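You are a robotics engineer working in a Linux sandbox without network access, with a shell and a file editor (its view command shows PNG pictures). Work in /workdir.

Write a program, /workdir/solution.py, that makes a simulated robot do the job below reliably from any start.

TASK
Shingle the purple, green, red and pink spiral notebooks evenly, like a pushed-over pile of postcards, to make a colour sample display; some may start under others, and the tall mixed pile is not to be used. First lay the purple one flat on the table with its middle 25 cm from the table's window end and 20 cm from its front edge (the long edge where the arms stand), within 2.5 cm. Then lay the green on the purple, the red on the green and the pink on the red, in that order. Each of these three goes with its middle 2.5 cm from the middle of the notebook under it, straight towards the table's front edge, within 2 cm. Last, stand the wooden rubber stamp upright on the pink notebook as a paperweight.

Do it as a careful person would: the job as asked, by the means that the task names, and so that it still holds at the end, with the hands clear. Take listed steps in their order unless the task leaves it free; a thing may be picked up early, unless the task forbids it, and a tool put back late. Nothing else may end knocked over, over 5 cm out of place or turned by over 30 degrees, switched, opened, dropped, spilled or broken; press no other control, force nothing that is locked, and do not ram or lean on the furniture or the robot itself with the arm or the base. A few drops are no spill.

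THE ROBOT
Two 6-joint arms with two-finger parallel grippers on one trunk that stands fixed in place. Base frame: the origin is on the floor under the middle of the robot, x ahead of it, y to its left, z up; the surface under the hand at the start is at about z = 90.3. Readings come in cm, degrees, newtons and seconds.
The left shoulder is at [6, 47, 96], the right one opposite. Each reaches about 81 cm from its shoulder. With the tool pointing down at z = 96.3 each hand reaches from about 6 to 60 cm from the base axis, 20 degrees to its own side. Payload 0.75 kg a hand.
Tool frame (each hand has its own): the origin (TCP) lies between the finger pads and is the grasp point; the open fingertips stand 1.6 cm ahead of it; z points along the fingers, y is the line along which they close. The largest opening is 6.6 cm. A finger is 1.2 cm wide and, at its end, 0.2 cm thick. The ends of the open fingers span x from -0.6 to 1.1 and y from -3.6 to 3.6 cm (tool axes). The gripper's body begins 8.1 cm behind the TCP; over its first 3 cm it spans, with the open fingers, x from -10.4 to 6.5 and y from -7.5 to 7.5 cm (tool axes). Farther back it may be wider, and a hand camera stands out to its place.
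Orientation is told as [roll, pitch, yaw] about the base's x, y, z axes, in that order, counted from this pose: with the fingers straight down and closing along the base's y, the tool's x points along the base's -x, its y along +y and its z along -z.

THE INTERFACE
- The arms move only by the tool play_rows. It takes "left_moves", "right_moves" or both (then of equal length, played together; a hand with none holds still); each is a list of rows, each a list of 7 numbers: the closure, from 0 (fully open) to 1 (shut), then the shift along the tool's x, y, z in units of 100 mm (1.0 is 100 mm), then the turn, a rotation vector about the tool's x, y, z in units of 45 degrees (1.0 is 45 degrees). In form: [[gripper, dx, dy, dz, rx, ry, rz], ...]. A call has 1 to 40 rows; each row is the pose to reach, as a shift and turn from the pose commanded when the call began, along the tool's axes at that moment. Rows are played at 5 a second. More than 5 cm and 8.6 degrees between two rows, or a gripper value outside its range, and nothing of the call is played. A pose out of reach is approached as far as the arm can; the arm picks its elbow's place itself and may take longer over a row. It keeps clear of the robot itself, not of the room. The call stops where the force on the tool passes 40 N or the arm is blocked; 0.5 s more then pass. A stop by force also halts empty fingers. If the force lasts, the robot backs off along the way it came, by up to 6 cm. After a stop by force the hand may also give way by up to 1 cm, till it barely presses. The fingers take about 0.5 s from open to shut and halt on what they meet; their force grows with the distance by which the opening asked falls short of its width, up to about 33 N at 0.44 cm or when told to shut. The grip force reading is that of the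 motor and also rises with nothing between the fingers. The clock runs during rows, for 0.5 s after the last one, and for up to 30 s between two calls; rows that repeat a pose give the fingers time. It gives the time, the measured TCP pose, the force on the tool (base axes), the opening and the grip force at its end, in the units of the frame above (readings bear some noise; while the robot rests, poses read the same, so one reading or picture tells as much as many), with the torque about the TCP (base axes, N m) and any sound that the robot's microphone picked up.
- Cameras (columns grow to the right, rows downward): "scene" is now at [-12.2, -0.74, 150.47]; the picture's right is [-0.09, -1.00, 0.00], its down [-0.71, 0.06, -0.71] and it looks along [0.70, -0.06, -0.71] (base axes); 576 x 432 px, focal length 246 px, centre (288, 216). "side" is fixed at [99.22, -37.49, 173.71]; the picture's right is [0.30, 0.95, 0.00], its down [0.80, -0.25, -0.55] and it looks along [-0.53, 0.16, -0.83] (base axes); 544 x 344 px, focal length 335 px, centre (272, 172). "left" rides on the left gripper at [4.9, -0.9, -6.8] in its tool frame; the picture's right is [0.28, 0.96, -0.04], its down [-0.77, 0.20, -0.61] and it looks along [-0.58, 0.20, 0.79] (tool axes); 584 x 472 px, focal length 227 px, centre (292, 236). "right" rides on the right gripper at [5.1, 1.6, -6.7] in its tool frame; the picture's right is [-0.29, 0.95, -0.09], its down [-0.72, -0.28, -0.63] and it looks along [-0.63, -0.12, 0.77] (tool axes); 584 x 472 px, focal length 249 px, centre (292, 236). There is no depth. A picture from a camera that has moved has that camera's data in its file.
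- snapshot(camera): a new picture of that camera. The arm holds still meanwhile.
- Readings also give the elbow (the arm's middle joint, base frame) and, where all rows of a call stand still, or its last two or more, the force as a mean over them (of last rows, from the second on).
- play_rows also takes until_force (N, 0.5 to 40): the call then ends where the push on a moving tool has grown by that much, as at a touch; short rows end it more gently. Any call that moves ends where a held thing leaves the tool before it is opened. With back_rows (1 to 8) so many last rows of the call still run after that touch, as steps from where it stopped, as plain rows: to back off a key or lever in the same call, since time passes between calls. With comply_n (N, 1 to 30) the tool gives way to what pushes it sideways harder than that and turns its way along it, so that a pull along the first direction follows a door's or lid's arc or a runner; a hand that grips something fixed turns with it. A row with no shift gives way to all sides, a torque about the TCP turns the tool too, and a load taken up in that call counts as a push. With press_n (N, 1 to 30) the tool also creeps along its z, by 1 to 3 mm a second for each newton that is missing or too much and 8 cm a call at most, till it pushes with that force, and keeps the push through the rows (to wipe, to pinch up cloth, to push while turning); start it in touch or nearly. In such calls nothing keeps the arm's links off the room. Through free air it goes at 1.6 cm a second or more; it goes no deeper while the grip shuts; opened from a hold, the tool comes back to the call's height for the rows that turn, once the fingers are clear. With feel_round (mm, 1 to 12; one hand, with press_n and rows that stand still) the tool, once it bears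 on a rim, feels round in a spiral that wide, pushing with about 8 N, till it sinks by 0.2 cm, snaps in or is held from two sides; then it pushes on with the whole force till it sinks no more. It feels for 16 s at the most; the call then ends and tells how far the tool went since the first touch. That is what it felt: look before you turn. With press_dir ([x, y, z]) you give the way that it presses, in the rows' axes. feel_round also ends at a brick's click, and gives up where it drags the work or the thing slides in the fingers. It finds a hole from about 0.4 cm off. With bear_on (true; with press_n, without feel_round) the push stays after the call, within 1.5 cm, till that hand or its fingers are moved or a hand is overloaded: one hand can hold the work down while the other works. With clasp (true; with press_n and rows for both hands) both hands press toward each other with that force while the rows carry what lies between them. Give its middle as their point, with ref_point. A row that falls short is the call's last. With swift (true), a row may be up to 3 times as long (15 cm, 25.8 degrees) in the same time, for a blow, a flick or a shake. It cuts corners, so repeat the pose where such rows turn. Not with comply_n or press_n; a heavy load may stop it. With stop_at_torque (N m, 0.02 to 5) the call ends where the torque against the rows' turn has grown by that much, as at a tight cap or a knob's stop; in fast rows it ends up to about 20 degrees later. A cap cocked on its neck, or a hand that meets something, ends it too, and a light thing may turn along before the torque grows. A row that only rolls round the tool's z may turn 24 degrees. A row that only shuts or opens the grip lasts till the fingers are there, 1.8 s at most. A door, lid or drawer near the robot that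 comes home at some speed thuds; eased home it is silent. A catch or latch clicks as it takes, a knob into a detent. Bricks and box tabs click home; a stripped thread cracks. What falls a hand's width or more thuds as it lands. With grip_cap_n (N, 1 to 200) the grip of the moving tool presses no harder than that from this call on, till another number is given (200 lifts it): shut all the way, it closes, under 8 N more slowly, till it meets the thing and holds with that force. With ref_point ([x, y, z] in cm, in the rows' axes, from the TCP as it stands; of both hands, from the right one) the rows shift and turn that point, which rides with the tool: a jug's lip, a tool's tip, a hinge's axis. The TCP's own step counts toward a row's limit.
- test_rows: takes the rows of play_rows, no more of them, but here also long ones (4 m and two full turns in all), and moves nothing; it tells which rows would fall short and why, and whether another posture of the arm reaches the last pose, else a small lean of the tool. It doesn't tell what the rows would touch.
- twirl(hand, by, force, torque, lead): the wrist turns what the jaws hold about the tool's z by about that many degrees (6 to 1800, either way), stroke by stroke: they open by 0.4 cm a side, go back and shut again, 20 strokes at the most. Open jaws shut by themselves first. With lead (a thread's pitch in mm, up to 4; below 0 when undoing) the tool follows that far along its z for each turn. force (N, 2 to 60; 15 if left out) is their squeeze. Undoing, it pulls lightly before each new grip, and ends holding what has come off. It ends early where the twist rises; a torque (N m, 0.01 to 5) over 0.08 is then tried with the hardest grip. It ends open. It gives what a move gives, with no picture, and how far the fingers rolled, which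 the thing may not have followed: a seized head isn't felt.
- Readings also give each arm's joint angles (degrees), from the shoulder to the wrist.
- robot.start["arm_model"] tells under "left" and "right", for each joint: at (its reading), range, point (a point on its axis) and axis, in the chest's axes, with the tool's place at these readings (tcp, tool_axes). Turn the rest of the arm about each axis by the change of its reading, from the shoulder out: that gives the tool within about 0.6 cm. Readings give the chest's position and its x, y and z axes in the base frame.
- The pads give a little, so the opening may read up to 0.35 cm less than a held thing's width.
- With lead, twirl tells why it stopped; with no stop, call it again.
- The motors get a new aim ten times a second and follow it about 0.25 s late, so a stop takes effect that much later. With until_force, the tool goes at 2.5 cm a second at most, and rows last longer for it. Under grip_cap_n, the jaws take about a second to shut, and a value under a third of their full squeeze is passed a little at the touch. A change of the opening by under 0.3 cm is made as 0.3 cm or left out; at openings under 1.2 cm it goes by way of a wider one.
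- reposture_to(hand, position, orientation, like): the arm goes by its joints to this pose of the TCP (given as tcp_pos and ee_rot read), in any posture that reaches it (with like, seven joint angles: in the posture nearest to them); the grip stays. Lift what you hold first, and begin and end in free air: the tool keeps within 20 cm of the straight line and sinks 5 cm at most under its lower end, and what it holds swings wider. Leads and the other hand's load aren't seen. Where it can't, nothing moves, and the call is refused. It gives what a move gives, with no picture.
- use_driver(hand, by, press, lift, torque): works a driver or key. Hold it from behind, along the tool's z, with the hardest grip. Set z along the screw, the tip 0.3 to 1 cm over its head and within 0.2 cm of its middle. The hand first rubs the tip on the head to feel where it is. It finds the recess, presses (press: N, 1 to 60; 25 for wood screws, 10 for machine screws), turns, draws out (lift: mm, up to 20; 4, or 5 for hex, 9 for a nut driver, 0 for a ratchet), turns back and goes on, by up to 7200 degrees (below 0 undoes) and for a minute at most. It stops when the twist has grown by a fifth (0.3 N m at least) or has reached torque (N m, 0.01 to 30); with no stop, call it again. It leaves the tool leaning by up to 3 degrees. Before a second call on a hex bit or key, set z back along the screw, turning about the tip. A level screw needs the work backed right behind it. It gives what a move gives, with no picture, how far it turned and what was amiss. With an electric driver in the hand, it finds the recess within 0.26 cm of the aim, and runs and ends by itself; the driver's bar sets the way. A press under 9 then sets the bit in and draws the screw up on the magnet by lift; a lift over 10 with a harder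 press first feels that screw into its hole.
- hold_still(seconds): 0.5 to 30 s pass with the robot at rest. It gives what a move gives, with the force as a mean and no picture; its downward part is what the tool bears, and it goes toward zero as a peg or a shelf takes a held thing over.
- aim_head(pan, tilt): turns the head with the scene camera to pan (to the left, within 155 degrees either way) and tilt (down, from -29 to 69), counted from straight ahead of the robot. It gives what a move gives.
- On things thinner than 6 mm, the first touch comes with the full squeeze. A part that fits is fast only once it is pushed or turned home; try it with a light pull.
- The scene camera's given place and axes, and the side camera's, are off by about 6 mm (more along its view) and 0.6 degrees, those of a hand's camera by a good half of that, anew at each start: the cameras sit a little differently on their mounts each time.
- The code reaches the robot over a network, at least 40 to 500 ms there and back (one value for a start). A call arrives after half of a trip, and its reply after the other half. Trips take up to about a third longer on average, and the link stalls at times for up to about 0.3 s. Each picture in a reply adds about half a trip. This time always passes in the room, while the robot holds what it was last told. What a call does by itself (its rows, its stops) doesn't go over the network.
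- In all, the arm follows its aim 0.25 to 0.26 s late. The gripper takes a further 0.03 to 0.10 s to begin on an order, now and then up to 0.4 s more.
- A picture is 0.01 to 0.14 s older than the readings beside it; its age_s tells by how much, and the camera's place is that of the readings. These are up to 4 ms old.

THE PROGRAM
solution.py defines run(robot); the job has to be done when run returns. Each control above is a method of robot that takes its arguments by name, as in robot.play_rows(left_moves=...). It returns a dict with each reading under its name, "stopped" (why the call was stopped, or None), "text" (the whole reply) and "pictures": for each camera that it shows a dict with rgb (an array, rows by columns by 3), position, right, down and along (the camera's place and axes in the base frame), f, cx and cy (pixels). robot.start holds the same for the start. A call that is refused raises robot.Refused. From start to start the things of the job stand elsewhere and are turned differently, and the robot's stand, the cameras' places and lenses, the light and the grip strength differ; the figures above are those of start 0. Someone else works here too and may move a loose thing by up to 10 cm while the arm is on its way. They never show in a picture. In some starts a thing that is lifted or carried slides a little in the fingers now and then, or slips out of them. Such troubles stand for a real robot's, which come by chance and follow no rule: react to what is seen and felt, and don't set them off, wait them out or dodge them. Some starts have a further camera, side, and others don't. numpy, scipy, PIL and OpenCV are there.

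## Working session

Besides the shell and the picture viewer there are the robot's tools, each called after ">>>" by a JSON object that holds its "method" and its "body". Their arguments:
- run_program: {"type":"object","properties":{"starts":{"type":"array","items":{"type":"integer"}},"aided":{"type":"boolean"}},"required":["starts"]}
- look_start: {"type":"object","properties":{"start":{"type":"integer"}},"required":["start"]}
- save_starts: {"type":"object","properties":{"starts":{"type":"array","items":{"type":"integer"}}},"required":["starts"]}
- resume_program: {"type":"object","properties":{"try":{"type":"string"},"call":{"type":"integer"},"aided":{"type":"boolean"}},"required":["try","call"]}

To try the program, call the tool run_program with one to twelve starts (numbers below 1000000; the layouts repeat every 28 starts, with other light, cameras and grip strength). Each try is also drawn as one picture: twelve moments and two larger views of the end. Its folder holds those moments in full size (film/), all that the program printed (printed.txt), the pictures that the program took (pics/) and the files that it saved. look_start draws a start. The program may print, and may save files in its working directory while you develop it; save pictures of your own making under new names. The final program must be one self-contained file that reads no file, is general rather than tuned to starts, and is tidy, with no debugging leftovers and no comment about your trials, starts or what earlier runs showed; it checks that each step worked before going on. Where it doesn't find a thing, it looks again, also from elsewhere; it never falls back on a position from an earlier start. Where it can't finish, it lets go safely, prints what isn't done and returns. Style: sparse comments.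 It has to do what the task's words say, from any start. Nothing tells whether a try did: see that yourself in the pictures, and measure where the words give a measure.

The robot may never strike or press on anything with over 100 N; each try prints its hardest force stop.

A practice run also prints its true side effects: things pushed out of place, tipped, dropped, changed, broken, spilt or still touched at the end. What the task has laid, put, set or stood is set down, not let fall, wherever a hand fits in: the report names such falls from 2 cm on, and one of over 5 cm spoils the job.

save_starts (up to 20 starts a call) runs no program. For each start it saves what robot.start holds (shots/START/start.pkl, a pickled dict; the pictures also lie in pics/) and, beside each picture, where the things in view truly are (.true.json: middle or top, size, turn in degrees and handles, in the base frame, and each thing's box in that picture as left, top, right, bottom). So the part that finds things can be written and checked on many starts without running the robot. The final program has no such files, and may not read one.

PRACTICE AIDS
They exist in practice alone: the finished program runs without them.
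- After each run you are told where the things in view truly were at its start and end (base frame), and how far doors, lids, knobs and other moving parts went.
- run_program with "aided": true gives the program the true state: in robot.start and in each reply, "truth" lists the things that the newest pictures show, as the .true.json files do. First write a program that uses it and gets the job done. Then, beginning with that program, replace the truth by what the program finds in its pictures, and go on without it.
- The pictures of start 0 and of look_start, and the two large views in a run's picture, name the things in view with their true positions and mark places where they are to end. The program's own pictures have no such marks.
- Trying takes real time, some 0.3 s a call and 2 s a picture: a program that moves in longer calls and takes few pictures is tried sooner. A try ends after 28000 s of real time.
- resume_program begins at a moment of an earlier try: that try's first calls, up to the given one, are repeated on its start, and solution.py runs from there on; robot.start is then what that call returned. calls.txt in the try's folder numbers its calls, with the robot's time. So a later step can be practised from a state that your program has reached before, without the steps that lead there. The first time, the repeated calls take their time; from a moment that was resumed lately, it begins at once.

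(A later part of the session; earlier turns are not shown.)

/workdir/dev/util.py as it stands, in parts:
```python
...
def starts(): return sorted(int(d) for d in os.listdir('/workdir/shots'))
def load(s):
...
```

```bash
cd /workdir; ls -la . dev runs; cat dev/p1.py
```

```text
.:
total 36
drwxr-xr-x  7 agent agent 4096 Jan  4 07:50 .
drwxr-xr-x 22 root  root  4096 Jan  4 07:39 ..
drwxr-xr-x  2 agent agent 4096 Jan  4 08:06 dev
drwxr-xr-x  2 agent agent 4096 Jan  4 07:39 pics
drwxr-xr-x  4 agent agent 4096 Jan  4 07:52 runs
drwxr-xr-x 42 agent agent 4096 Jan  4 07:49 shots
-rw-r--r--  1 agent agent 8063 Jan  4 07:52 solution.py
drwxr-xr-x  3 agent agent 4096 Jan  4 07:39 start0

dev:
total 104
drwxr-xr-x 2 agent agent  4096 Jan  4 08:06 .
drwxr-xr-x 7 agent agent  4096 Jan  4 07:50 ..
-rw-r--r-- 1 agent agent  3913 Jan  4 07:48 base0.py
-rw-r--r-- 1 agent agent  1210 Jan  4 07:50 e1.py
-rw-r--r-- 1 agent agent  4150 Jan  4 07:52 e2.py
-rw-r--r-- 1 agent agent   488 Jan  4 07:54 lv.py
-rw-r--r-- 1 agent agent   597 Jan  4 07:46 mont.py
-rw-r--r-- 1 agent agent 13379 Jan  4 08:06 p1.py
-rw-r--r-- 1 agent agent   690 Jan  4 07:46 summ.py
-rw-r--r-- 1 agent agent  1231 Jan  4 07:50 summ2.py
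-rw-r--r-- 1 agent agent   696 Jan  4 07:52 t1.py
-rw-r--r-- 1 agent agent  4118 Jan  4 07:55 t2.py
-rw-r--r-- 1 agent agent   711 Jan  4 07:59 t3.py
-rw-r--r-- 1 agent agent  1966 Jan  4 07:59 t4.py
-rw-r--r-- 1 agent agent   835 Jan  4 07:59 t5.py
-rw-r--r-- 1 agent agent  1283 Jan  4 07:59 t6.py
-rw-r--r-- 1 agent agent   572 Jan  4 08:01 t7.py
-rw-r--r-- 1 agent agent  1439 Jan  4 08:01 t8.py
-rw-r--r-- 1 agent agent   974 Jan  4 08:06 t9.py
-rw-r--r-- 1 agent agent   675 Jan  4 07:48 t_ik.py
-rw-r--r-- 1 agent agent  1512 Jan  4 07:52 util.py

runs:
total 16
drwxr-xr-x 4 agent agent 4096 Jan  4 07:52 .
drwxr-xr-x 7 agent agent 4096 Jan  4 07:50 ..
drwxr-xr-x 4 agent agent 4096 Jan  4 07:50 004_start0
drwxr-xr-x 4 agent agent 4096 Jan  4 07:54 005_start0
"""Shingle four spiral notebooks and stand the rubber stamp on top.

The notebooks are wider than the jaws, so each is slid over the table's front edge,
pinched by its faces and let down on the display from the lower finger.

Lengths are in cm and angles in degrees. The table frame has its origin on the top at the
front corner of the window end, x away from the front edge, y to the left and z up.
"""
from dataclasses import dataclass, replace
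from functools import cached_property

import cv2
import numpy as np
from scipy import ndimage
from scipy.optimize import least_squares
from scipy.spatial.transform import Rotation

X, Y, Z = np.eye(3)

ORDER = ("purple", "green", "red", "pink")
FIRST_PLACE = np.array([20.0, -25.0])
SHINGLE_STEP = 2.5

LENGTH, WIDTH, THICK = 12.4, 8.0, 0.8
COVER = (-6.0, 6.0, 3.7)
LABEL = (-4.65, -2.58, 2.33)
HUES = {"purple": (258, 332), "violet": (258, 301), "green": (105, 178),
        "red": (341, 372), "pink": (305, 341), "wood": (15, 46)}
TABLE_THICK = 2.5
WORK_AREA = (-10.0, 56.0, -62.0, 8.0)

FINGER_EDGES = np.array([
    [[0.85, 3.47, 1.6], [1.59, 4.47, -1.4]], [[-0.11, 3.28, 1.6], [0.75, 3.26, 1.6]],
    [[-0.43, 3.28, -1.9], [-0.11, 3.28, 1.6]], [[1.59, -4.28, -1.4], [0.88, -3.28, 1.6]],
    [[0.78, -3.23, 1.6], [-0.09, -3.23, 1.6]], [[-0.09, -3.23, 1.6], [-0.82, -3.23, -1.9]]])


class Trouble(Exception):
    """A step did not work out."""


def turn(vector):
    return Rotation.from_rotvec(vector, degrees=True).as_matrix()


def turn_of(matrix):
    return Rotation.from_matrix(matrix).as_rotvec(degrees=True)


def norm(vector):
    return float(np.linalg.norm(vector))


def wrap(angle, period=360.0):
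    return (angle + period / 2) % period - period / 2


def box_edges(near, far, half):
    corners = np.array([[far, half, 0], [far, -half, 0], [near, -half, 0], [near, half, 0]])
    return np.stack([corners, np.roll(corners, -1, axis=0)], axis=1)


@dataclass(frozen=True, eq=False)
class Camera:
    position: np.ndarray
    axes: np.ndarray
    focal: float
    centre: np.ndarray

    @classmethod
    def of(cls, picture):
        axes = np.column_stack([picture["right"], picture["down"], picture["along"]])
        centre = np.array([picture["cx"], picture["cy"]]) - 0.5
        return cls(np.array(picture["position"], float), axes, picture["f"], centre)

    def within(self, origin, axes):
        return replace(self, position=axes.T @ (self.position - origin), axes=axes.T @ self.axes)

    def carried(self, origin, axes):
        return replace(self, position=origin + axes @ self.position, axes=axes @ self.axes)

    def project(self, points):
        local = (points - self.position) @ self.axes
        return local[..., :2] / np.maximum(local[..., 2:], 0.5) * self.focal + self.centre

    def ray(self, pixel):
        ray = self.axes @ np.append((pixel - self.centre) / self.focal, 1.0)
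        return ray / norm(ray)


class View:
    """A picture with its camera in the table frame."""

    def __init__(self, rgb, camera):
        self.rgb = cv2.GaussianBlur(np.asarray(rgb, np.float32), (0, 0), 0.6)
        self.camera = camera

    def plan(self, image, area, height, cell):
        """The image as seen from above on a level plane, indexed by x and y."""
        x, y = np.mgrid[area[0]:area[1]:cell, area[2]:area[3]:cell]
        pixels = self.camera.project(np.dstack([x, y, np.full_like(x, height)]))
        return cv2.remap(image, pixels.astype(np.float32), None, cv2.INTER_LINEAR)

    @cached_property
    def white(self):
        table = self.plan(self.rgb, (1, 66, -66, -1), 0.0, 0.5).reshape(-1, 3)
        table = table[table.min(axis=1) > np.maximum(0.55 * table.max(axis=1), 25)]
        if len(table) < 50:
            return np.percentile(self.rgb, 85, axis=(0, 1)).astype(np.float32) + 1
        table = table[table[:, 1] > 0.6 * np.percentile(table[:, 1], 80)]
        unclipped = table[table.max(axis=1) < 250]
        if len(unclipped) > 0.03 * len(table):
            table = unclipped
        return np.median(table, axis=0)

    @cached_property
    def brightness(self):
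        return (self.rgb / self.white).max(axis=2)

    @cached_property
    def hue_and_chroma(self):
        balanced = self.rgb / self.white
        # Burnt-out parts of the table have lost the colour cast.
        chroma = np.minimum(np.ptp(balanced, axis=2), 2 * np.ptp(self.rgb, axis=2) / self.white.mean())
        return cv2.cvtColor(balanced, cv2.COLOR_RGB2HSV)[..., 0], chroma

    def tint(self, colour):
        hue, chroma = self.hue_and_chroma
        low, high = HUES[colour]
        outside = np.abs(wrap(hue - (low + high) / 2)) - (high - low) / 2
        return np.clip(0.5 - outside / 6, 0, 1) * chroma

    def mask(self, colour):
        return np.clip((self.tint(colour) - 0.07) / 0.12, 0, 1)


def normals_of(segments):
    along = segments[:, 1] - segments[:, 0]
    return along[:, ::-1] * [1, -1] / (np.linalg.norm(along, axis=1, keepdims=True) + 1e-9)


def find_steps(image, segments, reach, least, count):
    """Where the image falls most steeply across each segment, and whether it falls enough."""
    along = np.linspace(0.1, 0.9, count)[:, None]
    bases = segments[:, None, 0] * (1 - along) + segments[:, None, 1] * along
    across = np.arange(-1.5 * reach - 2, 1.5 * reach + 2.1, 0.25)
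    lines = bases[:, :, None] + across[:, None] * normals_of(segments)[:, None, None]
    values = ndimage.map_coordinates(image, [lines[..., 1], lines[..., 0]], order=1, mode="nearest")
    blur = 4 * max(0.8, reach / 6)
    fall = -2.5 * blur * ndimage.gaussian_filter1d(values, blur, order=1, mode="nearest")
    fall[..., np.abs(across) > reach] = 0
    best = fall.argmax(axis=2)
    points = np.take_along_axis(lines, best[..., None, None], axis=2)[:, :, 0]
    inside = ((points > 3) & (points < np.array(image.shape[::-1]) - 4)).all(axis=2)
    return points, inside & (fall.max(axis=2) > least) & (np.abs(across[best]) < reach - 0.2)


def fit_edges(outline, spread, stages, count=20):
    """Fit the parameters of outline(), which gives pixel segments, to edges in images.

    Returns the parameters and the share of each segment that lies on an edge.
    """
    spread = np.array(spread, float)
    found = np.zeros(len(spread))

    def gaps(parameters):
        segments = outline(parameters)
        return np.einsum("ijk,ik->ij", points - segments[:, None, 0], normals_of(segments))

    for image, reach, least in stages:
        points, seen = find_steps(image, outline(found), reach, least, count)
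        scale = max(0.5, reach / 6)
        found = least_squares(lambda p: np.append(gaps(p)[seen] / scale, p / spread), found,
                              loss="cauchy", x_scale=spread, max_nfev=25).x
    return found, (seen & (np.abs(gaps(found)) < 1.2)).mean(axis=1)


@dataclass(frozen=True, eq=False)
class Book:
    """A notebook: the middle of its cover, and the heading from its label to its other end."""
    colour: str
    top: np.ndarray
    heading: float
    slope: float = 0.0

    @property
    def skew(self):
        return wrap(self.heading, 180.0)

    @property
    def axes(self):
        return turn(self.slope * Y) @ turn(self.heading * Z)

    def edges(self, box=COVER):
        return self.top + box_edges(*box) @ self.axes.T

    def shifted(self, by, heading=0.0):
        return replace(self, top=self.top + by, heading=self.heading + heading)


def find_table(picture, height):
    """Origin and axes of the table frame in the base frame, for a top at this height."""
    camera = Camera.of(picture)
    grey = cv2.GaussianBlur(np.asarray(picture["rgb"], np.float32).mean(axis=2), (0, 0), 0.6)
    area, cell = (5.0, 95.0, -45.0, 65.0), 0.5

    def plan(yaw):
        return View(grey, camera.within(height * Z, turn(yaw * Z))).plan(grey, area, 0.0, cell)

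    grey = np.minimum(grey / np.float32(np.percentile(plan(0.0), 85)), 0.7)

    def corner(yaw):
        top = plan(yaw)
        ahead = ndimage.gaussian_filter1d(top, 1.5, axis=0, order=1)
        aside = -ndimage.gaussian_filter1d(top, 1.5, axis=1, order=1)
        score = np.minimum(ndimage.uniform_filter1d(ahead, 81, axis=1, origin=40, mode="constant"),
                           ndimage.uniform_filter1d(aside, 61, axis=0, origin=-30, mode="constant"))
        i, j = np.unravel_index(score.argmax(), score.shape)
        return score.max(), yaw, turn(yaw * Z) @ [area[0] + i * cell + 1.5, area[2] + j * cell, height]

    _, yaw, origin = max((corner(yaw) for yaw in np.arange(-20.0, 20.1, 1.0)), key=lambda c: c[0])
    # The head looks at the front face, so the outline there is the underside's edge.
    edges = np.array([[[0, -60, -TABLE_THICK], [0, 0, -TABLE_THICK]], [[0, 0, 0], [55, 0, 0]]])

    def frame(p):
        return origin + [p[0], p[1], 0], turn((yaw + p[2]) * Z)

    def outline(p):
        return camera.within(*frame(p)).project(np.stack([edges[0], edges[1] @ turn(p[3] * Z)]))

    found, share = fit_edges(outline, (3, 3, 3, 2), [(grey, 6, 0.1), (grey, 3, 0.1)], count=50)
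    if share.min() < 0.35:
        raise Trouble("the table's corner is not in view")
    return frame(found)


def cover_pattern(heading, cell):
    """Weights over a notebook's plain half, labelled half, label and surroundings."""
    x, y = np.mgrid[-8.5:8.51:cell, -8.5:8.51:cell]
    along, across, _ = np.moveaxis(np.dstack([x, y, 0 * x]) @ turn(heading * Z), 2, 0)

    def inside(box, margin=0.0):
        return (along > box[0] - margin) & (along < box[1] + margin) & (abs(across) < box[2] + margin)

    cover = inside(COVER) & ~inside(LABEL, 0.2)
    parts = cover & (along > 0), cover & (along < -1), inside(LABEL, -0.2), inside(COVER, 1.0) & ~inside(COVER)
    return [(part / part.sum()).astype(np.float32) for part in parts]


def find_book(view, colour, height, area=WORK_AREA):
    """The notebook of this colour if most of its cover shows, else None."""
    cell = 0.25
    plain = view.plan(view.mask(colour), area, height, cell)
    violet = view.plan(view.mask("violet"), area, height, cell)
    labelled = 0.5 * (plain + violet) if colour == "purple" else plain - violet
    best = (0.0, None)
    for heading in range(0, 360, 6):
        far, near, label, around = cover_pattern(heading, cell)
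        score = sum(cv2.filter2D(image, -1, weights, borderType=cv2.BORDER_CONSTANT) for image, weights
                    in ((plain, 0.4 * far - 0.2 * label - 0.3 * around), (labelled, 0.6 * near)))
        if score.max() > best[0]:
            i, j = np.unravel_index(score.argmax(), score.shape)
            top = np.array([area[0] + i * cell, area[2] + j * cell, height])
            best = (score.max(), Book(colour, top, float(heading)))
    find_book.score = best[0]  #DEV
    return track_book(view, best[1]) if best[0] > 0.5 else None


def track_book(view, book, reaches=(4, 2.5)):
    """The notebook's place in the head's view, from a near guess; None if it is not there."""
    along, across, _ = book.axes.T

    def moved(p):
        return book.shifted(p[0] * along + p[1] * across, p[2])

    tint = view.tint(book.colour)
    found, share = fit_edges(lambda p: view.camera.project(moved(p).edges()), (2, 2, 10),
                             [(tint, reach, 0.05) for reach in reaches])
    track_book.share = share  #DEV
    return moved(found) if share.mean() > 0.45 else None


def rise_by_size(view, books):
    """How much higher than assumed the notebooks lie, going by how large they look."""
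    rises = []
    for book in books:
        towards = (view.camera.position - book.top) / (view.camera.position - book.top)[2]

        def outline(p):
            moved = book.shifted([p[0], p[1], 0] + p[3] * towards, p[2])
            return view.camera.project(moved.edges())

        found, _ = fit_edges(outline, (2, 2, 10, 3), [(view.tint(book.colour), 2.5, 0.05)] * 2)
        rises.append(found[3])
    return float(np.mean(rises))


def mount_by_fingers(view, mount):
    """A hand camera's true place in the tool frame, from the outline of the open fingers."""
    def shifted(p):
        return replace(mount, position=mount.position + p)

    dark = 1 - np.minimum(view.brightness, 0.7)
    found, share = fit_edges(lambda p: shifted(p).project(FINGER_EDGES), (0.3, 0.3, 0.3),
                             [(dark, reach, 0.15) for reach in (22, 10, 4)], count=12)
    mount_by_fingers.info = found, share  #DEV
    return shifted(found) if min(share[:3].mean(), share[3:].mean()) > 0.6 else None


def pose_by_book(view, mount, pose, book):
    """The tool's true pose from its camera's view of a known notebook; None if it doesn't fit."""
    edges = np.concatenate([book.edges(), book.edges(LABEL)[:, ::-1]])
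    tint, mask = view.tint(book.colour), view.mask(book.colour)
    solid = np.maximum(mask, ndimage.binary_fill_holes(mask > 0.5))

    def moved(p):
        return pose[0] + p[:3], turn(p[3:]) @ pose[1]

    stages = [(solid, 40, 0.4), (solid, 24, 0.4), (solid, 12, 0.3), (mask, 7, 0.3), (tint, 4, 0.06), (tint, 2.5, 0.06)]
    found, share = fit_edges(lambda p: mount.carried(*moved(p)).project(edges), (1, 1, 1, 4, 4, 4), stages)
    pose_by_book.info = found, share, edges, mount.carried(*moved(found))  #DEV
    # The spiral hides the second edge.
    good = np.delete(share, 1).mean() > 0.6 and norm(found[:3]) < 3.5 and norm(found[3:]) < 11
    return moved(found) if good else None
```

```bash
cd /workdir; cat dev/base0.py; echo ------; cat dev/e2.py; echo ------; cat dev/util.py; echo -----; cat dev/mont.py; echo -----; cat dev/lv.py; echo ----; cat dev/t9.py
```

```text
import pickle, time
import cv2
import numpy as np
from scipy.spatial.transform import Rotation as Rot

DOWN = np.diag([-1.0, 1.0, -1.0])
def rot(axis, deg):
    a=np.asarray(axis,float); return Rot.from_rotvec(a/np.linalg.norm(a)*np.radians(deg)).as_matrix()
X,Y,Z=np.eye(3)
def from_rpy(r): return Rot.from_euler('xyz', r, degrees=True).as_matrix() @ DOWN
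def to_rpy(R): return Rot.from_matrix(R @ DOWN).as_euler('xyz', degrees=True)
def rv(R): return Rot.from_matrix(R).as_rotvec()

class Kin:
    def __init__(s, start, hand):
        m=start['arm_model'][hand]; k=[0,1,3,4,5,6]
        c=np.array(start['chest position'])
        s.at=np.radians(m['at'])[k]; s.ax=np.array(m['axis'])[k]; s.ax/=np.linalg.norm(s.ax,axis=1)[:,None]
        s.pt=np.array(m['point'])[k]+c; s.rng=np.radians(m['range'])[k]
        s.tcp=np.array(m['tcp'])+c; s.R=Rot.from_matrix(np.array(m['tool_axes']).T).as_matrix()
    def fk(s,q):
        R=np.eye(3);t=np.zeros(3);A=[];P=[]
        for a,p,d in zip(s.ax,s.pt,q-s.at):
            A.append(R@a);P.append(R@p+t)
            r=cv2.Rodrigues(a*d)[0]
            t=t+R@(p-r@p);R=R@r
        return R@s.tcp+t,R@s.R,np.array(A),np.array(P)
    def ik(s,p,R,q):
        q=np.array(q,float)
        for i in range(80):
            pp,RR,A,P=s.fk(q)
            e=np.r_[(p-pp)/20,cv2.Rodrigues(R@RR.T)[0].ravel()]
            if np.abs(e).max()<1e-3: return q
            J=np.vstack([np.cross(A,pp-P).T/20,A.T])
            d=np.linalg.solve(J.T@J+1e-3*np.eye(6),J.T@e)
            q=np.clip(q+d*min(1,.4/np.abs(d).max()),s.rng[:,0],s.rng[:,1])
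        return None

def side_R(tilt,yaw,flip):
    z=np.array([1.,0,0]);y=np.array([0,0,1.])*flip;x=np.cross(y,z)
    return rot(Z,yaw)@rot(Y,tilt)@np.column_stack([x,y,z])

class Bot:
    def __init__(s,robot):
        s.r=robot;s.last=robot.start;s.log=[('start',{},robot.start)];s.grip={'left':0.,'right':0.}
        s.cmd={h:s.pose(h) for h in s.grip}
    def call(s,name,**k):
        t=time.time()
        o=getattr(s.r,name)(**k);s.log.append((name,k,o))
        if 'left_tcp_pos' in o: s.last=o
        if o.get('stopped'): print('  stopped:',o['stopped'])
        return o
    def pose(s,h): return np.array(s.last[h+'_tcp_pos']),from_rpy(s.last[h+'_ee_rot'])
    def show(s,h,tag=''):
        o=s.last
        print(len(s.log)-1,tag,'t',o['time_s'],'cmd',s.cmd[h][0].round(2),to_rpy(s.cmd[h][1]).round(1),'pos',o[h+'_tcp_pos'],o[h+'_ee_rot'],'F',o[h+'_wrist_force'],'open',o[h+'_opening'],o[h+'_grasp_force'],'q',o[h+'_joint angles'])
    def repost(s,h,p,R,like=None):
        k=dict(hand=h,position=[float(v) for v in p],orientation=[float(v) for v in to_rpy(R)])
        if like is not None: k['like']=[float(v) for v in like]
        s.call('reposture_to',**k);s.cmd[h]=(np.array(p,float),R)
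    def path(s,h,poses,step=3.,turn=7.,hold=0,**kw):
        p0,R0=s.cmd[h];seq=[];pa,Ra,ga=p0,R0,s.grip[h]
        for p,R,g in poses:
            p=pa if p is None else np.array(p,float);R=Ra if R is None else R;g=ga if g is None else g
            w=rv(Ra.T@R);n=int(max(1,np.ceil(np.linalg.norm(p-pa)/step),np.ceil(np.degrees(np.linalg.norm(w))/turn)))
            for i in range(1,n+1):
                f=i/n;seq.append((pa+f*(p-pa),Ra@Rot.from_rotvec(f*w).as_matrix(),ga+f*(g-ga)))
            pa,Ra,ga=p,R,g
        seq+=[seq[-1]]*hold
        for i in range(0,len(seq),40):
            p0,R0=s.cmd[h]
            rows=[[float(g),*map(float,R0.T@(p-p0)/10),*map(float,np.degrees(rv(R0.T@R))/45)] for p,R,g in seq[i:i+40]]
            o=s.call('play_rows',**{h+'_moves':rows},**kw)
            e=seq[i:i+40][-1];s.cmd[h]=e[:2];s.grip[h]=e[2]
            if o['stopped']:
                s.cmd[h]=(s.pose(h)[0],e[1]);break
        return o
    def go(s,h,p=None,R=None,g=None,**kw): return s.path(h,[(p,R,g)],**kw)
    def snap(s,c): return s.call('snapshot',camera=c)
    def save(s): pickle.dump(s.log,open('log.pkl','wb'))
------

L,T=12.4,0.8
def settle(b,h,p,R,g=None,tol=.15,n=3,**kw):
    b.go(h,p,R,g,**kw)
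    for i in range(n):
        pm,Rm=b.pose(h);e=p-pm;w=rv(R@Rm.T)
        if np.linalg.norm(e)<tol and np.linalg.norm(w)<.02: break
        b.go(h,b.cmd[h][0]+e,Rot.from_rotvec(w).as_matrix()@b.cmd[h][1])
    print('  settle err',(p-b.pose(h)[0]).round(2),i)
def run(robot):
    b=Bot(robot)
    tr=robot.start['truth']
    tab=[t for t in tr if 'table' in t['name']][0];zt=tab['top'][2]
    nb=[t for t in tr if t['name']=='spiral notebook' and t['centre'][2]<zt+2]
    top=sorted([t for t in nb if t['centre'][2]>zt+.7],key=lambda t:t['centre'][1])
    bot=sorted([t for t in nb if t['centre'][2]<=zt+.7],key=lambda t:t['centre'][1])
    v=np.array(top[1]['centre'])-top[0]['centre']; v[2]=0; v/=np.linalg.norm(v);u=np.array([v[1],-v[0],0])
    c=np.array(tab['top'])-28*u+25*v;yaw=np.degrees(np.arctan2(u[1],u[0]))
    W=lambda a,w,z:c+a*u-w*v+z*Z
    def tf(p): q=np.array(p)-c;return np.array([q@u,-q@v,q[2]]).round(2)
    def look(tag,cam='side'):
        o=b.snap(cam);n=[t for t in o['truth'] if t['name']=='spiral notebook']
        print(len(b.log)-1,tag,*[(tf(t['centre']).tolist(),t['yaw'],t['tilt']) for t in n],'tcp',tf(b.pose(h)[0]),b.last[h+'_opening'],b.last[h+'_wrist_force']);return n
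    h='right'
    try:
        b.go('left',[30,35,115],DOWN,step=4)
        b.call('aim_head',pan=-15,tilt=50)
        for k,(start,lev) in enumerate([((12,38),1),((5,38),0),((12,11),1),((5,11),0)]):
            near=lambda n,q:min((tf(t['centre']) for t in n),key=lambda p:np.linalg.norm((p-q)*[1,1,5]))
            p=near(look('before'),[*start,.4+.8*lev])
            if abs(p[0]-2.7)>.8:
                D=rot(Z,yaw)@DOWN
                b.go(h,g=1.)
                b.repost(h,W(p[0]+2,p[1],9),D,[40,0,0,100,0,80,40])
                b.snap(h)
                z=.8*lev+.8+1.6-1.1
                b.path(h,[(W(p[0]+2,p[1],z),None,None),(W(2.7+2-.8,p[1],z),None,None),(W(2.7+2,p[1],z+1.5),None,None)],step=1)
                b.go(h,W(3,p[1],12))
                p=near(look('dragged'),[2.7,p[1],p[2]])
            th=12;d=1.6;zs=.8*lev
            def tcp(F,w,th):
                s,co=np.sin(np.radians(th)),np.cos(np.radians(th))
                return W(F[0]-(L+1.6-d)*co+T/2*s,w,F[1]+(L+1.6-d)*s+T/2*co)
            R=side_R(th,yaw,-1)
            b.repost(h,W(-8,p[1],9),side_R(25,yaw,-1),[87,-11,0,154,-77,68,50])
            b.go(h,g=0.);b.snap(h);b.snap('scene')
            g=tcp((p[0]+L/2,zs),p[1],th)
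            b.go(h,g-4*u-1.3*Z,R,step=2)
            settle(b,h,g-1.3*Z,R,step=1.5);b.snap(h)
            b.path(h,[(b.cmd[h][0]+1.5*Z,None,None),(None,None,.3),(None,None,.5),(None,None,.7),(None,None,1.)],step=.5,hold=1)
            look('gripped');b.snap(h);b.snap('scene')
            b.go(h,tcp((p[0]+L/2,zs+1.2),p[1],th),R,step=1)
            look('lifted');b.snap(h)
            b.go(h,tcp((p[0]+L/2,max(zs,.8*k)+1.2),25,th),R,step=1.5)
            uF=20-2.5*k+L/2;zs=.8*k
            b.go(h,tcp((uF-5,zs+1.2),25,25),side_R(25,yaw,-1),step=1.5)
            b.go(h,tcp((uF,zs+1.2),25,25),step=1.5)
            look('over');b.snap(h);b.snap('scene')
            settle(b,h,tcp((uF,zs+.2),25,25),side_R(25,yaw,-1),step=1)
            look('down')
            off=b.cmd[h][0]-tcp((uF,zs+.2),25,25)
            def rest(phi,th,o,dd):
                E=np.array([uF-L*np.cos(np.radians(phi)),zs+L*np.sin(np.radians(phi))])
                s,co=np.sin(np.radians(th)),np.cos(np.radians(th))
                q=E+(dd-1.6)*np.array([co,-s])+o/2*np.array([s,co])
                return W(q[0],25,q[1])+off,side_R(th,yaw,-1),1-o/6.6
            b.path(h,[rest(25,25,1.3,d)]*2+[rest(25-2.5*i,25+i,min(6.6,1.3+1.1*i),d) for i in range(1,8)],step=1)
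            look('opened');b.snap(h)
            end=max(0,np.degrees((1.4-zs)/L))
            b.path(h,[rest(end,32,6.6,d)],step=.4)
            look('lowered');b.snap(h)
            b.go(h,b.cmd[h][0]-3*u,step=.5)
            look('out');b.snap(h)
            b.go(h,b.cmd[h][0]-4*u+6*Z,step=2)
            b.snap(h)
            b.go(h,W(-8,25,12),step=3);b.snap('scene');b.snap(h)
    finally: b.save()
------
import json,glob,pickle,os,numpy as np,cv2
from mont import mont
def starts(): return sorted(int(d) for d in os.listdir('/workdir/shots'))
def load(s):
    d=pickle.load(open(f'/workdir/shots/{s}/start.pkl','rb'))
    th={}
    for f in glob.glob(f'/workdir/shots/{s}/pics/*.true.json'):
        for t in json.load(open(f))['things']:
            th[(t['name'],tuple(t.get('centre',t.get('top'))))]=t
    T=[t for t in th.values() if 'table' in t['name']][0]
    nb=[t for t in th.values() if t['name']=='spiral notebook' and t['centre'][2]<T['top'][2]+2]
    top=sorted([t for t in nb if t['centre'][2]>T['top'][2]+.7],key=lambda t:t['centre'][1])
    bot=sorted([t for t in nb if t['centre'][2]<=T['top'][2]+.7],key=lambda t:t['centre'][1])
    v=np.array(top[1]['centre'])-top[0]['centre']; v[2]=0; v/=np.linalg.norm(v)
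    u=np.array([v[1],-v[0],0])
    c=np.array(T['top'])-28*u+25*v
    tr=dict(corner=c,u=u,v=v,purple=np.array(top[0]['centre']),red=np.array(top[1]['centre']),green=np.array(bot[0]['centre']),pink=np.array(bot[1]['centre']),stamp=[t for t in th.values() if t['name']=='rubber stamp'][0])
    return d,tr
def proj(p,P):
    q=(np.asarray(P,float)-p['position'])@np.column_stack([p['right'],p['down'],p['along']])
    return q[...,:2]/q[...,2:]*p['f']+[p['cx'],p['cy']]
def rect(p,o,a,b,ra,rb,res):
    A,B=np.meshgrid(np.arange(*ra,res),np.arange(*rb,res))
    uv=proj(p,o+A[...,None]*a+B[...,None]*b).astype(np.float32)
    return cv2.remap(p['rgb'],uv[...,0],uv[...,1],cv2.INTER_LINEAR)
-----
import sys,cv2,numpy as np
def mont(files,cols,out,scale=1.0,crop=None):
    ims=[cv2.imread(f) if isinstance(f,str) else f for f in files]
    if crop: ims=[i[crop[1]:crop[3],crop[0]:crop[2]] for i in ims]
    ims=[cv2.resize(i,None,fx=scale,fy=scale,interpolation=cv2.INTER_CUBIC if scale>1 else cv2.INTER_AREA) for i in ims]
    h=max(i.shape[0] for i in ims);w=max(i.shape[1] for i in ims)
    rows=(len(ims)+cols-1)//cols
    M=np.zeros((rows*h,cols*w,3),np.uint8)
    for k,i in enumerate(ims):
        M[k//cols*h:k//cols*h+i.shape[0],k%cols*w:k%cols*w+i.shape[1]]=i
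    cv2.imwrite(out,M)
-----
import sys,pickle,cv2
from mont import mont
# lv.py run cam[,cam] from to cols scale
log=pickle.load(open(f'/workdir/runs/{sys.argv[1]}/log.pkl','rb'))
ims=[]
for i,(n,k,o) in enumerate(log):
    if int(sys.argv[3])<=i<=int(sys.argv[4]):
        for c,p in o.get('pictures',{}).items():
            if c in sys.argv[2]:
                im=p['rgb'][...,::-1].copy();cv2.putText(im,str(i),(5,25),0,.9,(0,255,255),2);ims.append(im)
mont(ims,int(sys.argv[5]),'/tmp/a.png',float(sys.argv[6]))
----
from p1 import *
from util import *
import time
np.set_printoptions(precision=2,suppress=True,linewidth=220)
A=[]
for s in starts():
    d,tr=load(s);p=d['pictures']['scene'];t=time.time()
    try: fr=find_table(p,90.)
    except Trouble as e: print(s,e);continue
    v=View(p['rgb'],Camera.of(p).within(*fr))
    B=[];sc=[]
    for c in ORDER: B.append(find_book(v,c,1.6));sc.append(find_book.score)
    rs=[rise_by_size(v,[b]) for b in B if b];r=np.mean(rs)
    def meas(h):
        fr=find_table(p,h);v=View(p['rgb'],Camera.of(p).within(*fr));b=track_book(v,B[0]) if B[0] else None
        return b.top[:2]-[12,-38.05] if b else np.full(2,np.nan)
    e=np.r_[meas(90.),meas(90+r),meas(tr['corner'][2])];A.append(np.r_[e,90+r-tr['corner'][2]])
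    print(s,fr[0]-tr['corner'],'%.1f'%np.degrees(np.cross(tr['u'],fr[1][:,0])[2]),np.array(sc),np.array(rs)+90-tr['corner'][2],e,[round(b.heading,1) for b in B if b],'%.1f'%(time.time()-t))
print(np.nanmean(A,0),np.nanstd(A,0))
```

View /workdir/start0/pics/000_scene.png

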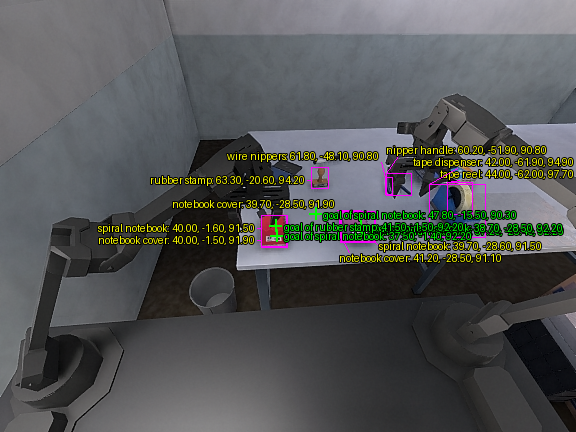

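```bash
cd /workdir; cat runs/005_start0/printed.txt | cut -c1-330; ls runs/005_start0; cd dev; python3 lv.py 005_start0 right 0 45 4 0.6
```

```text
3 before ([12.05, 38.18, 1.2], -91.0, 0) ([13.55, 38.26, 0.4], -91.0, 0) ([12.05, 11.18, 1.2], -91.0, 0) ([13.54, 10.86, 0.4], -91.0, 0) tcp [ 3.71 44.32 22.6 ] 6.6 [-3.8, -0.1, -4.2]
9 dragged ([2.44, 38.18, 1.2], -91.0, 0) ([4.14, 38.17, 0.4], -91.0, 0) ([12.05, 11.18, 1.2], -91.0, 0) ([13.54, 10.86, 0.4], -91.0, 0) tcp [ 3.01 38.37 10.63] 0.0 [0.8, -0.2, -8.8]
  settle err [-0.05  0.02 -0.05] 2
20 gripped ([2.94, 38.18, 2.2], -91.0, 9) ([4.14, 38.17, 0.4], -91.0, 0) ([12.05, 11.18, 1.2], -91.0, 0) ([13.54, 10.86, 0.4], -91.0, 0) tcp [-3.36 38.38  3.97] 0.7 [1.2, 4.4, -4.2]
24 lifted ([2.95, 38.28, 2.5], -90.0, 11) ([4.14, 38.17, 0.4], -91.0, 0) ([12.05, 11.18, 1.2], -91.0, 0) ([13.54, 10.86, 0.4], -91.0, 0) tcp [-3.36 38.46  4.36] 0.7 [2.0, -1.8, -11.7]
29 over ([20.51, 25.68, 3.2], -97.0, 24) ([4.14, 38.17, 0.4], -91.0, 0) ([12.05, 11.18, 1.2], -91.0, 0) ([13.54, 10.86, 0.4], -91.0, 0) tcp [14.77 25.32  6.25] 0.68 [-9.5, -10.3, 1.7]
  settle err [0.04 0.03 0.18] 2
36 down ([20.9, 25.38, 2.8], -97.0, 21) ([4.14, 38.17, 0.4], -91.0, 0) ([12.05, 11.18, 1.2], -91.0, 0) ([13.54, 10.86, 0.4], -91.0, 0) tcp [15.09 25.03  5.62] 0.7 [-8.8, -9.1, 2.6]
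38 opened ([20.8, 25.48, 0.4], -98.0, 0) ([4.14, 38.17, 0.4], -91.0, 0) ([12.05, 11.18, 1.2], -91.0, 0) ([13.54, 10.86, 0.4], -91.0, 0) tcp [15.65 25.06  4.24] 6.58 [-9.1, -11.1, 1.1]
41 lowered ([20.8, 25.48, 0.4], -98.0, 0) ([4.14, 38.17, 0.4], -91.0, 0) ([12.05, 11.18, 1.2], -91.0, 0) ([13.54, 10.86, 0.4], -91.0, 0) tcp [15.67 24.99  4.1 ] 6.58 [-6.9, -7.6, 4.1]
44 out ([20.8, 25.48, 0.4], -98.0, 0) ([4.14, 38.17, 0.4], -91.0, 0) ([12.05, 11.18, 1.2], -91.0, 0) ([13.54, 10.86, 0.4], -91.0, 0) tcp [13.58 25.05  3.94] 6.48 [14.2, 10.8, 1.4]
51 before ([20.8, 25.48, 0.4], -98.0, 0) ([4.14, 38.17, 0.4], -91.0, 0) ([12.05, 11.18, 1.2], -91.0, 0) ([13.54, 10.86, 0.4], -91.0, 0) tcp [-7.82 25.03 10.79] 6.58 [0.5, 2.4, -7.7]
57 dragged ([20.8, 25.48, 0.4], -98.0, 0) ([2.45, 38.38, 0.4], -91.0, 0) ([12.05, 11.18, 1.2], -91.0, 0) ([13.54, 10.86, 0.4], -91.0, 0) tcp [ 2.98 38.31 10.61] 0.0 [1.3, -0.3, -8.7]
  settle err [-0.04 -0.07  0.11] 1
67 gripped ([20.8, 25.48, 0.4], -98.0, 0) ([2.85, 38.38, 1.3], -91.0, 8) ([12.05, 11.18, 1.2], -91.0, 0) ([13.54, 10.86, 0.4], -91.0, 0) tcp [-3.31 38.31  2.91] 0.72 [-2.0, 9.7, -3.4]
71 lifted ([20.8, 25.48, 0.4], -98.0, 0) ([2.75, 38.68, 1.7], -91.0, 11) ([12.05, 11.18, 1.2], -91.0, 0) ([13.54, 10.86, 0.4], -91.0, 0) tcp [-3.32 38.63  3.53] 0.7 [2.7, -2.0, -10.9]
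76 over ([29.6, 24.78, 0.4], -91.0, 0) ([17.9, 25.01, 3.8], -90.0, 25) ([12.05, 11.18, 1.2], -91.0, 0) ([13.54, 10.86, 0.4], -91.0, 0) tcp [12.25 25.3   6.96] 0.68 [-7.5, -11.3, 1.2]
  settle err [-0.08  0.06  0.25] 2
83 down ([30.3, 24.57, 0.4], -90.0, 0) ([18.3, 24.71, 3.2], -89.0, 25) ([12.05, 11.18, 1.2], -91.0, 0) ([13.54, 10.86, 0.4], -91.0, 0) tcp [12.71 25.06  6.35] 0.68 [-1.5, -5.4, -1.7]
85 opened ([30.3, 24.57, 0.4], -90.0, 0) ([17.8, 24.81, 1.1], -90.0, 7) ([12.05, 11.18, 1.2], -91.0, 0) ([13.54, 10.86, 0.4], -91.0, 0) tcp [13.1  25.27  5.1 ] 6.6 [-6.9, -9.2, -1.3]
88 lowered ([30.29, 24.47, 0.4], -90.0, 0) ([17.9, 24.61, 1.0], -90.0, 6) ([12.05, 11.18, 1.2], -91.0, 0) ([13.54, 10.86, 0.4], -91.0, 0) tcp [13.19 25.04  4.79] 6.6 [-1.4, 0.7, 5.8]
91 out ([30.29, 24.47, 0.4], -90.0, 0) ([17.9, 24.61, 0.4], -90.0, 0) ([12.05, 11.18, 1.2], -91.0, 0) ([13.54, 10.86, 0.4], -91.0, 0) tcp [10.65 25.07  3.97] 6.56 [10.2, 10.6, -2.0]
98 before ([30.29, 24.47, 0.4], -90.0, 0) ([17.9, 24.61, 0.4], -90.0, 0) ([12.05, 11.18, 1.2], -91.0, 0) ([13.54, 10.86, 0.4], -91.0, 0) tcp [-7.94 25.12 10.8 ] 6.6 [1.3, 0.4, -8.0]
Traceback (most recent call last):
  File "solution.py", line 114, in run
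    b.repost(h,W(p[0]+2,p[1],9),D,[40,0,0,100,0,80,40])
    ~~~~~~~~^^^^^^^^^^^^^^^^^^^^^^^^^^^^^^^^^^^^^^^^^^^
  File "solution.py", line 60, in repost
    s.call('reposture_to',**k);s.cmd[h]=(np.array(p,float),R)
    ~~~~~~^^^^^^^^^^^^^^^^^^^^
  File "solution.py", line 49, in call
    o=getattr(s.r,name)(**k);s.log.append((name,k,o))
Refused: it found no way there; nothing moved
calls.txt
film
film.png
log.pkl
pics
printed.txt
solution.py
```

View /tmp/a.png

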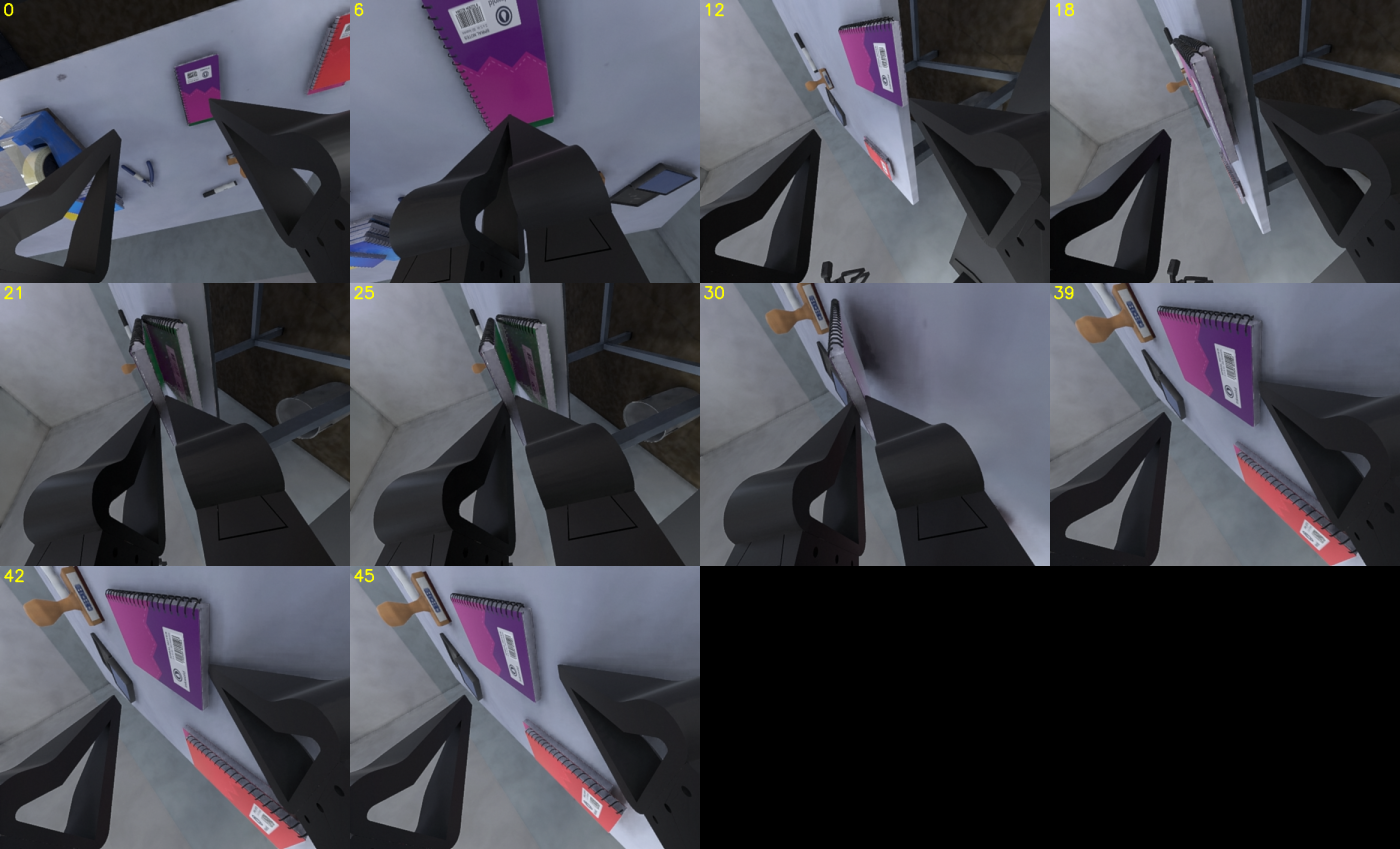

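```bash
cd /workdir/dev; cat > t10.py <<'E'
from util import *
np.set_printoptions(precision=1,suppress=True,linewidth=220)
S={}
P=[]
for s in starts():
    d,tr=load(s)
    for f in glob.glob(f'/workdir/shots/{s}/pics/*scene.true.json'):
        for t in json.load(open(f))['things']:
            if 'size' in t: S.setdefault(t['name'],set()).add(tuple(t['size']))
    P.append(np.r_[d['left_tcp_pos'],d['left_ee_rot'],d['right_tcp_pos'],d['right_ee_rot'],d['head pan, tilt']])
for k,v in S.items(): print(k,len(v),np.min(list(v),0),np.max(list(v),0))
print(np.min(P,0));print(np.max(P,0))
m=d['arm_model']['right']
for k in m: print(k,np.array(m[k]).round(2).tolist())
print([t for t in json.load(open(f))['things'] if 'stamp' in t['name']])
print(d.keys())
E
python3 t10.py
```

```text
spiral notebook 1 [ 8.  12.4  0.7] [ 8.  12.4  0.7]
packing table window end 1 [44. 52.] [44. 52.]
rubber stamp 1 [6.2 3.  7.8] [6.2 3.  7.8]
tape dispenser 1 [ 6.1 16.6  9.2] [ 6.1 16.6  9.2]
wire nippers 1 [ 4.2 13.   1. ] [ 4.2 13.   1. ]
ink pad 1 [11.  14.4  1.6] [11.  14.4  1.6]
marker pen 1 [13.5  2.   1.8] [13.5  2.   1.8]
[ 27.1   0.3 103.6   0.    0.2  -0.2  26.  -42.  105.7  -0.8   0.2  -0.1 -27.   36.6]
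[ 39.6  47.  114.6   0.9   0.7   0.1  41.8  -6.7 119.    0.    0.7   0.1   6.4  60.9]
at [39.11, 1.76, 0.0, 81.92, 0.08, 97.1, 38.93]
range [[-175.0, 175.0], [-104.0, 70.0], [0.0, 0.0], [2.0, 178.0], [-175.0, 175.0], [-105.0, 126.0], [-175.0, 175.0]]
point [[6.0, -47.0, -4.81], [6.0, -47.0, 0.0], [6.0, -47.0, 0.0], [11.33, -42.67, 29.8], [26.76, -30.13, 32.01], [34.47, -23.86, 33.11], [34.35, -23.94, 22.63]]
axis [[0.0, 0.0, 1.0], [-0.63, 0.78, 0.0], [0.0, 0.0, 0.0], [-0.63, 0.78, 0.0], [0.77, 0.63, 0.11], [-0.63, 0.78, 0.0], [-0.01, -0.01, -1.0]]Traceback (most recent call last):
  File "/workdir/dev/t10.py", line 14, in <module>
    for k in m: print(k,np.array(m[k]).round(2).tolist())
                        ~~~~~~~~~~~~~~~~~~~~^^^
numpy._core._exceptions._UFuncOutputCastingError: Cannot cast ufunc 'multiply' output from dtype('float64') to dtype('bool') with casting rule 'same_kind'
```

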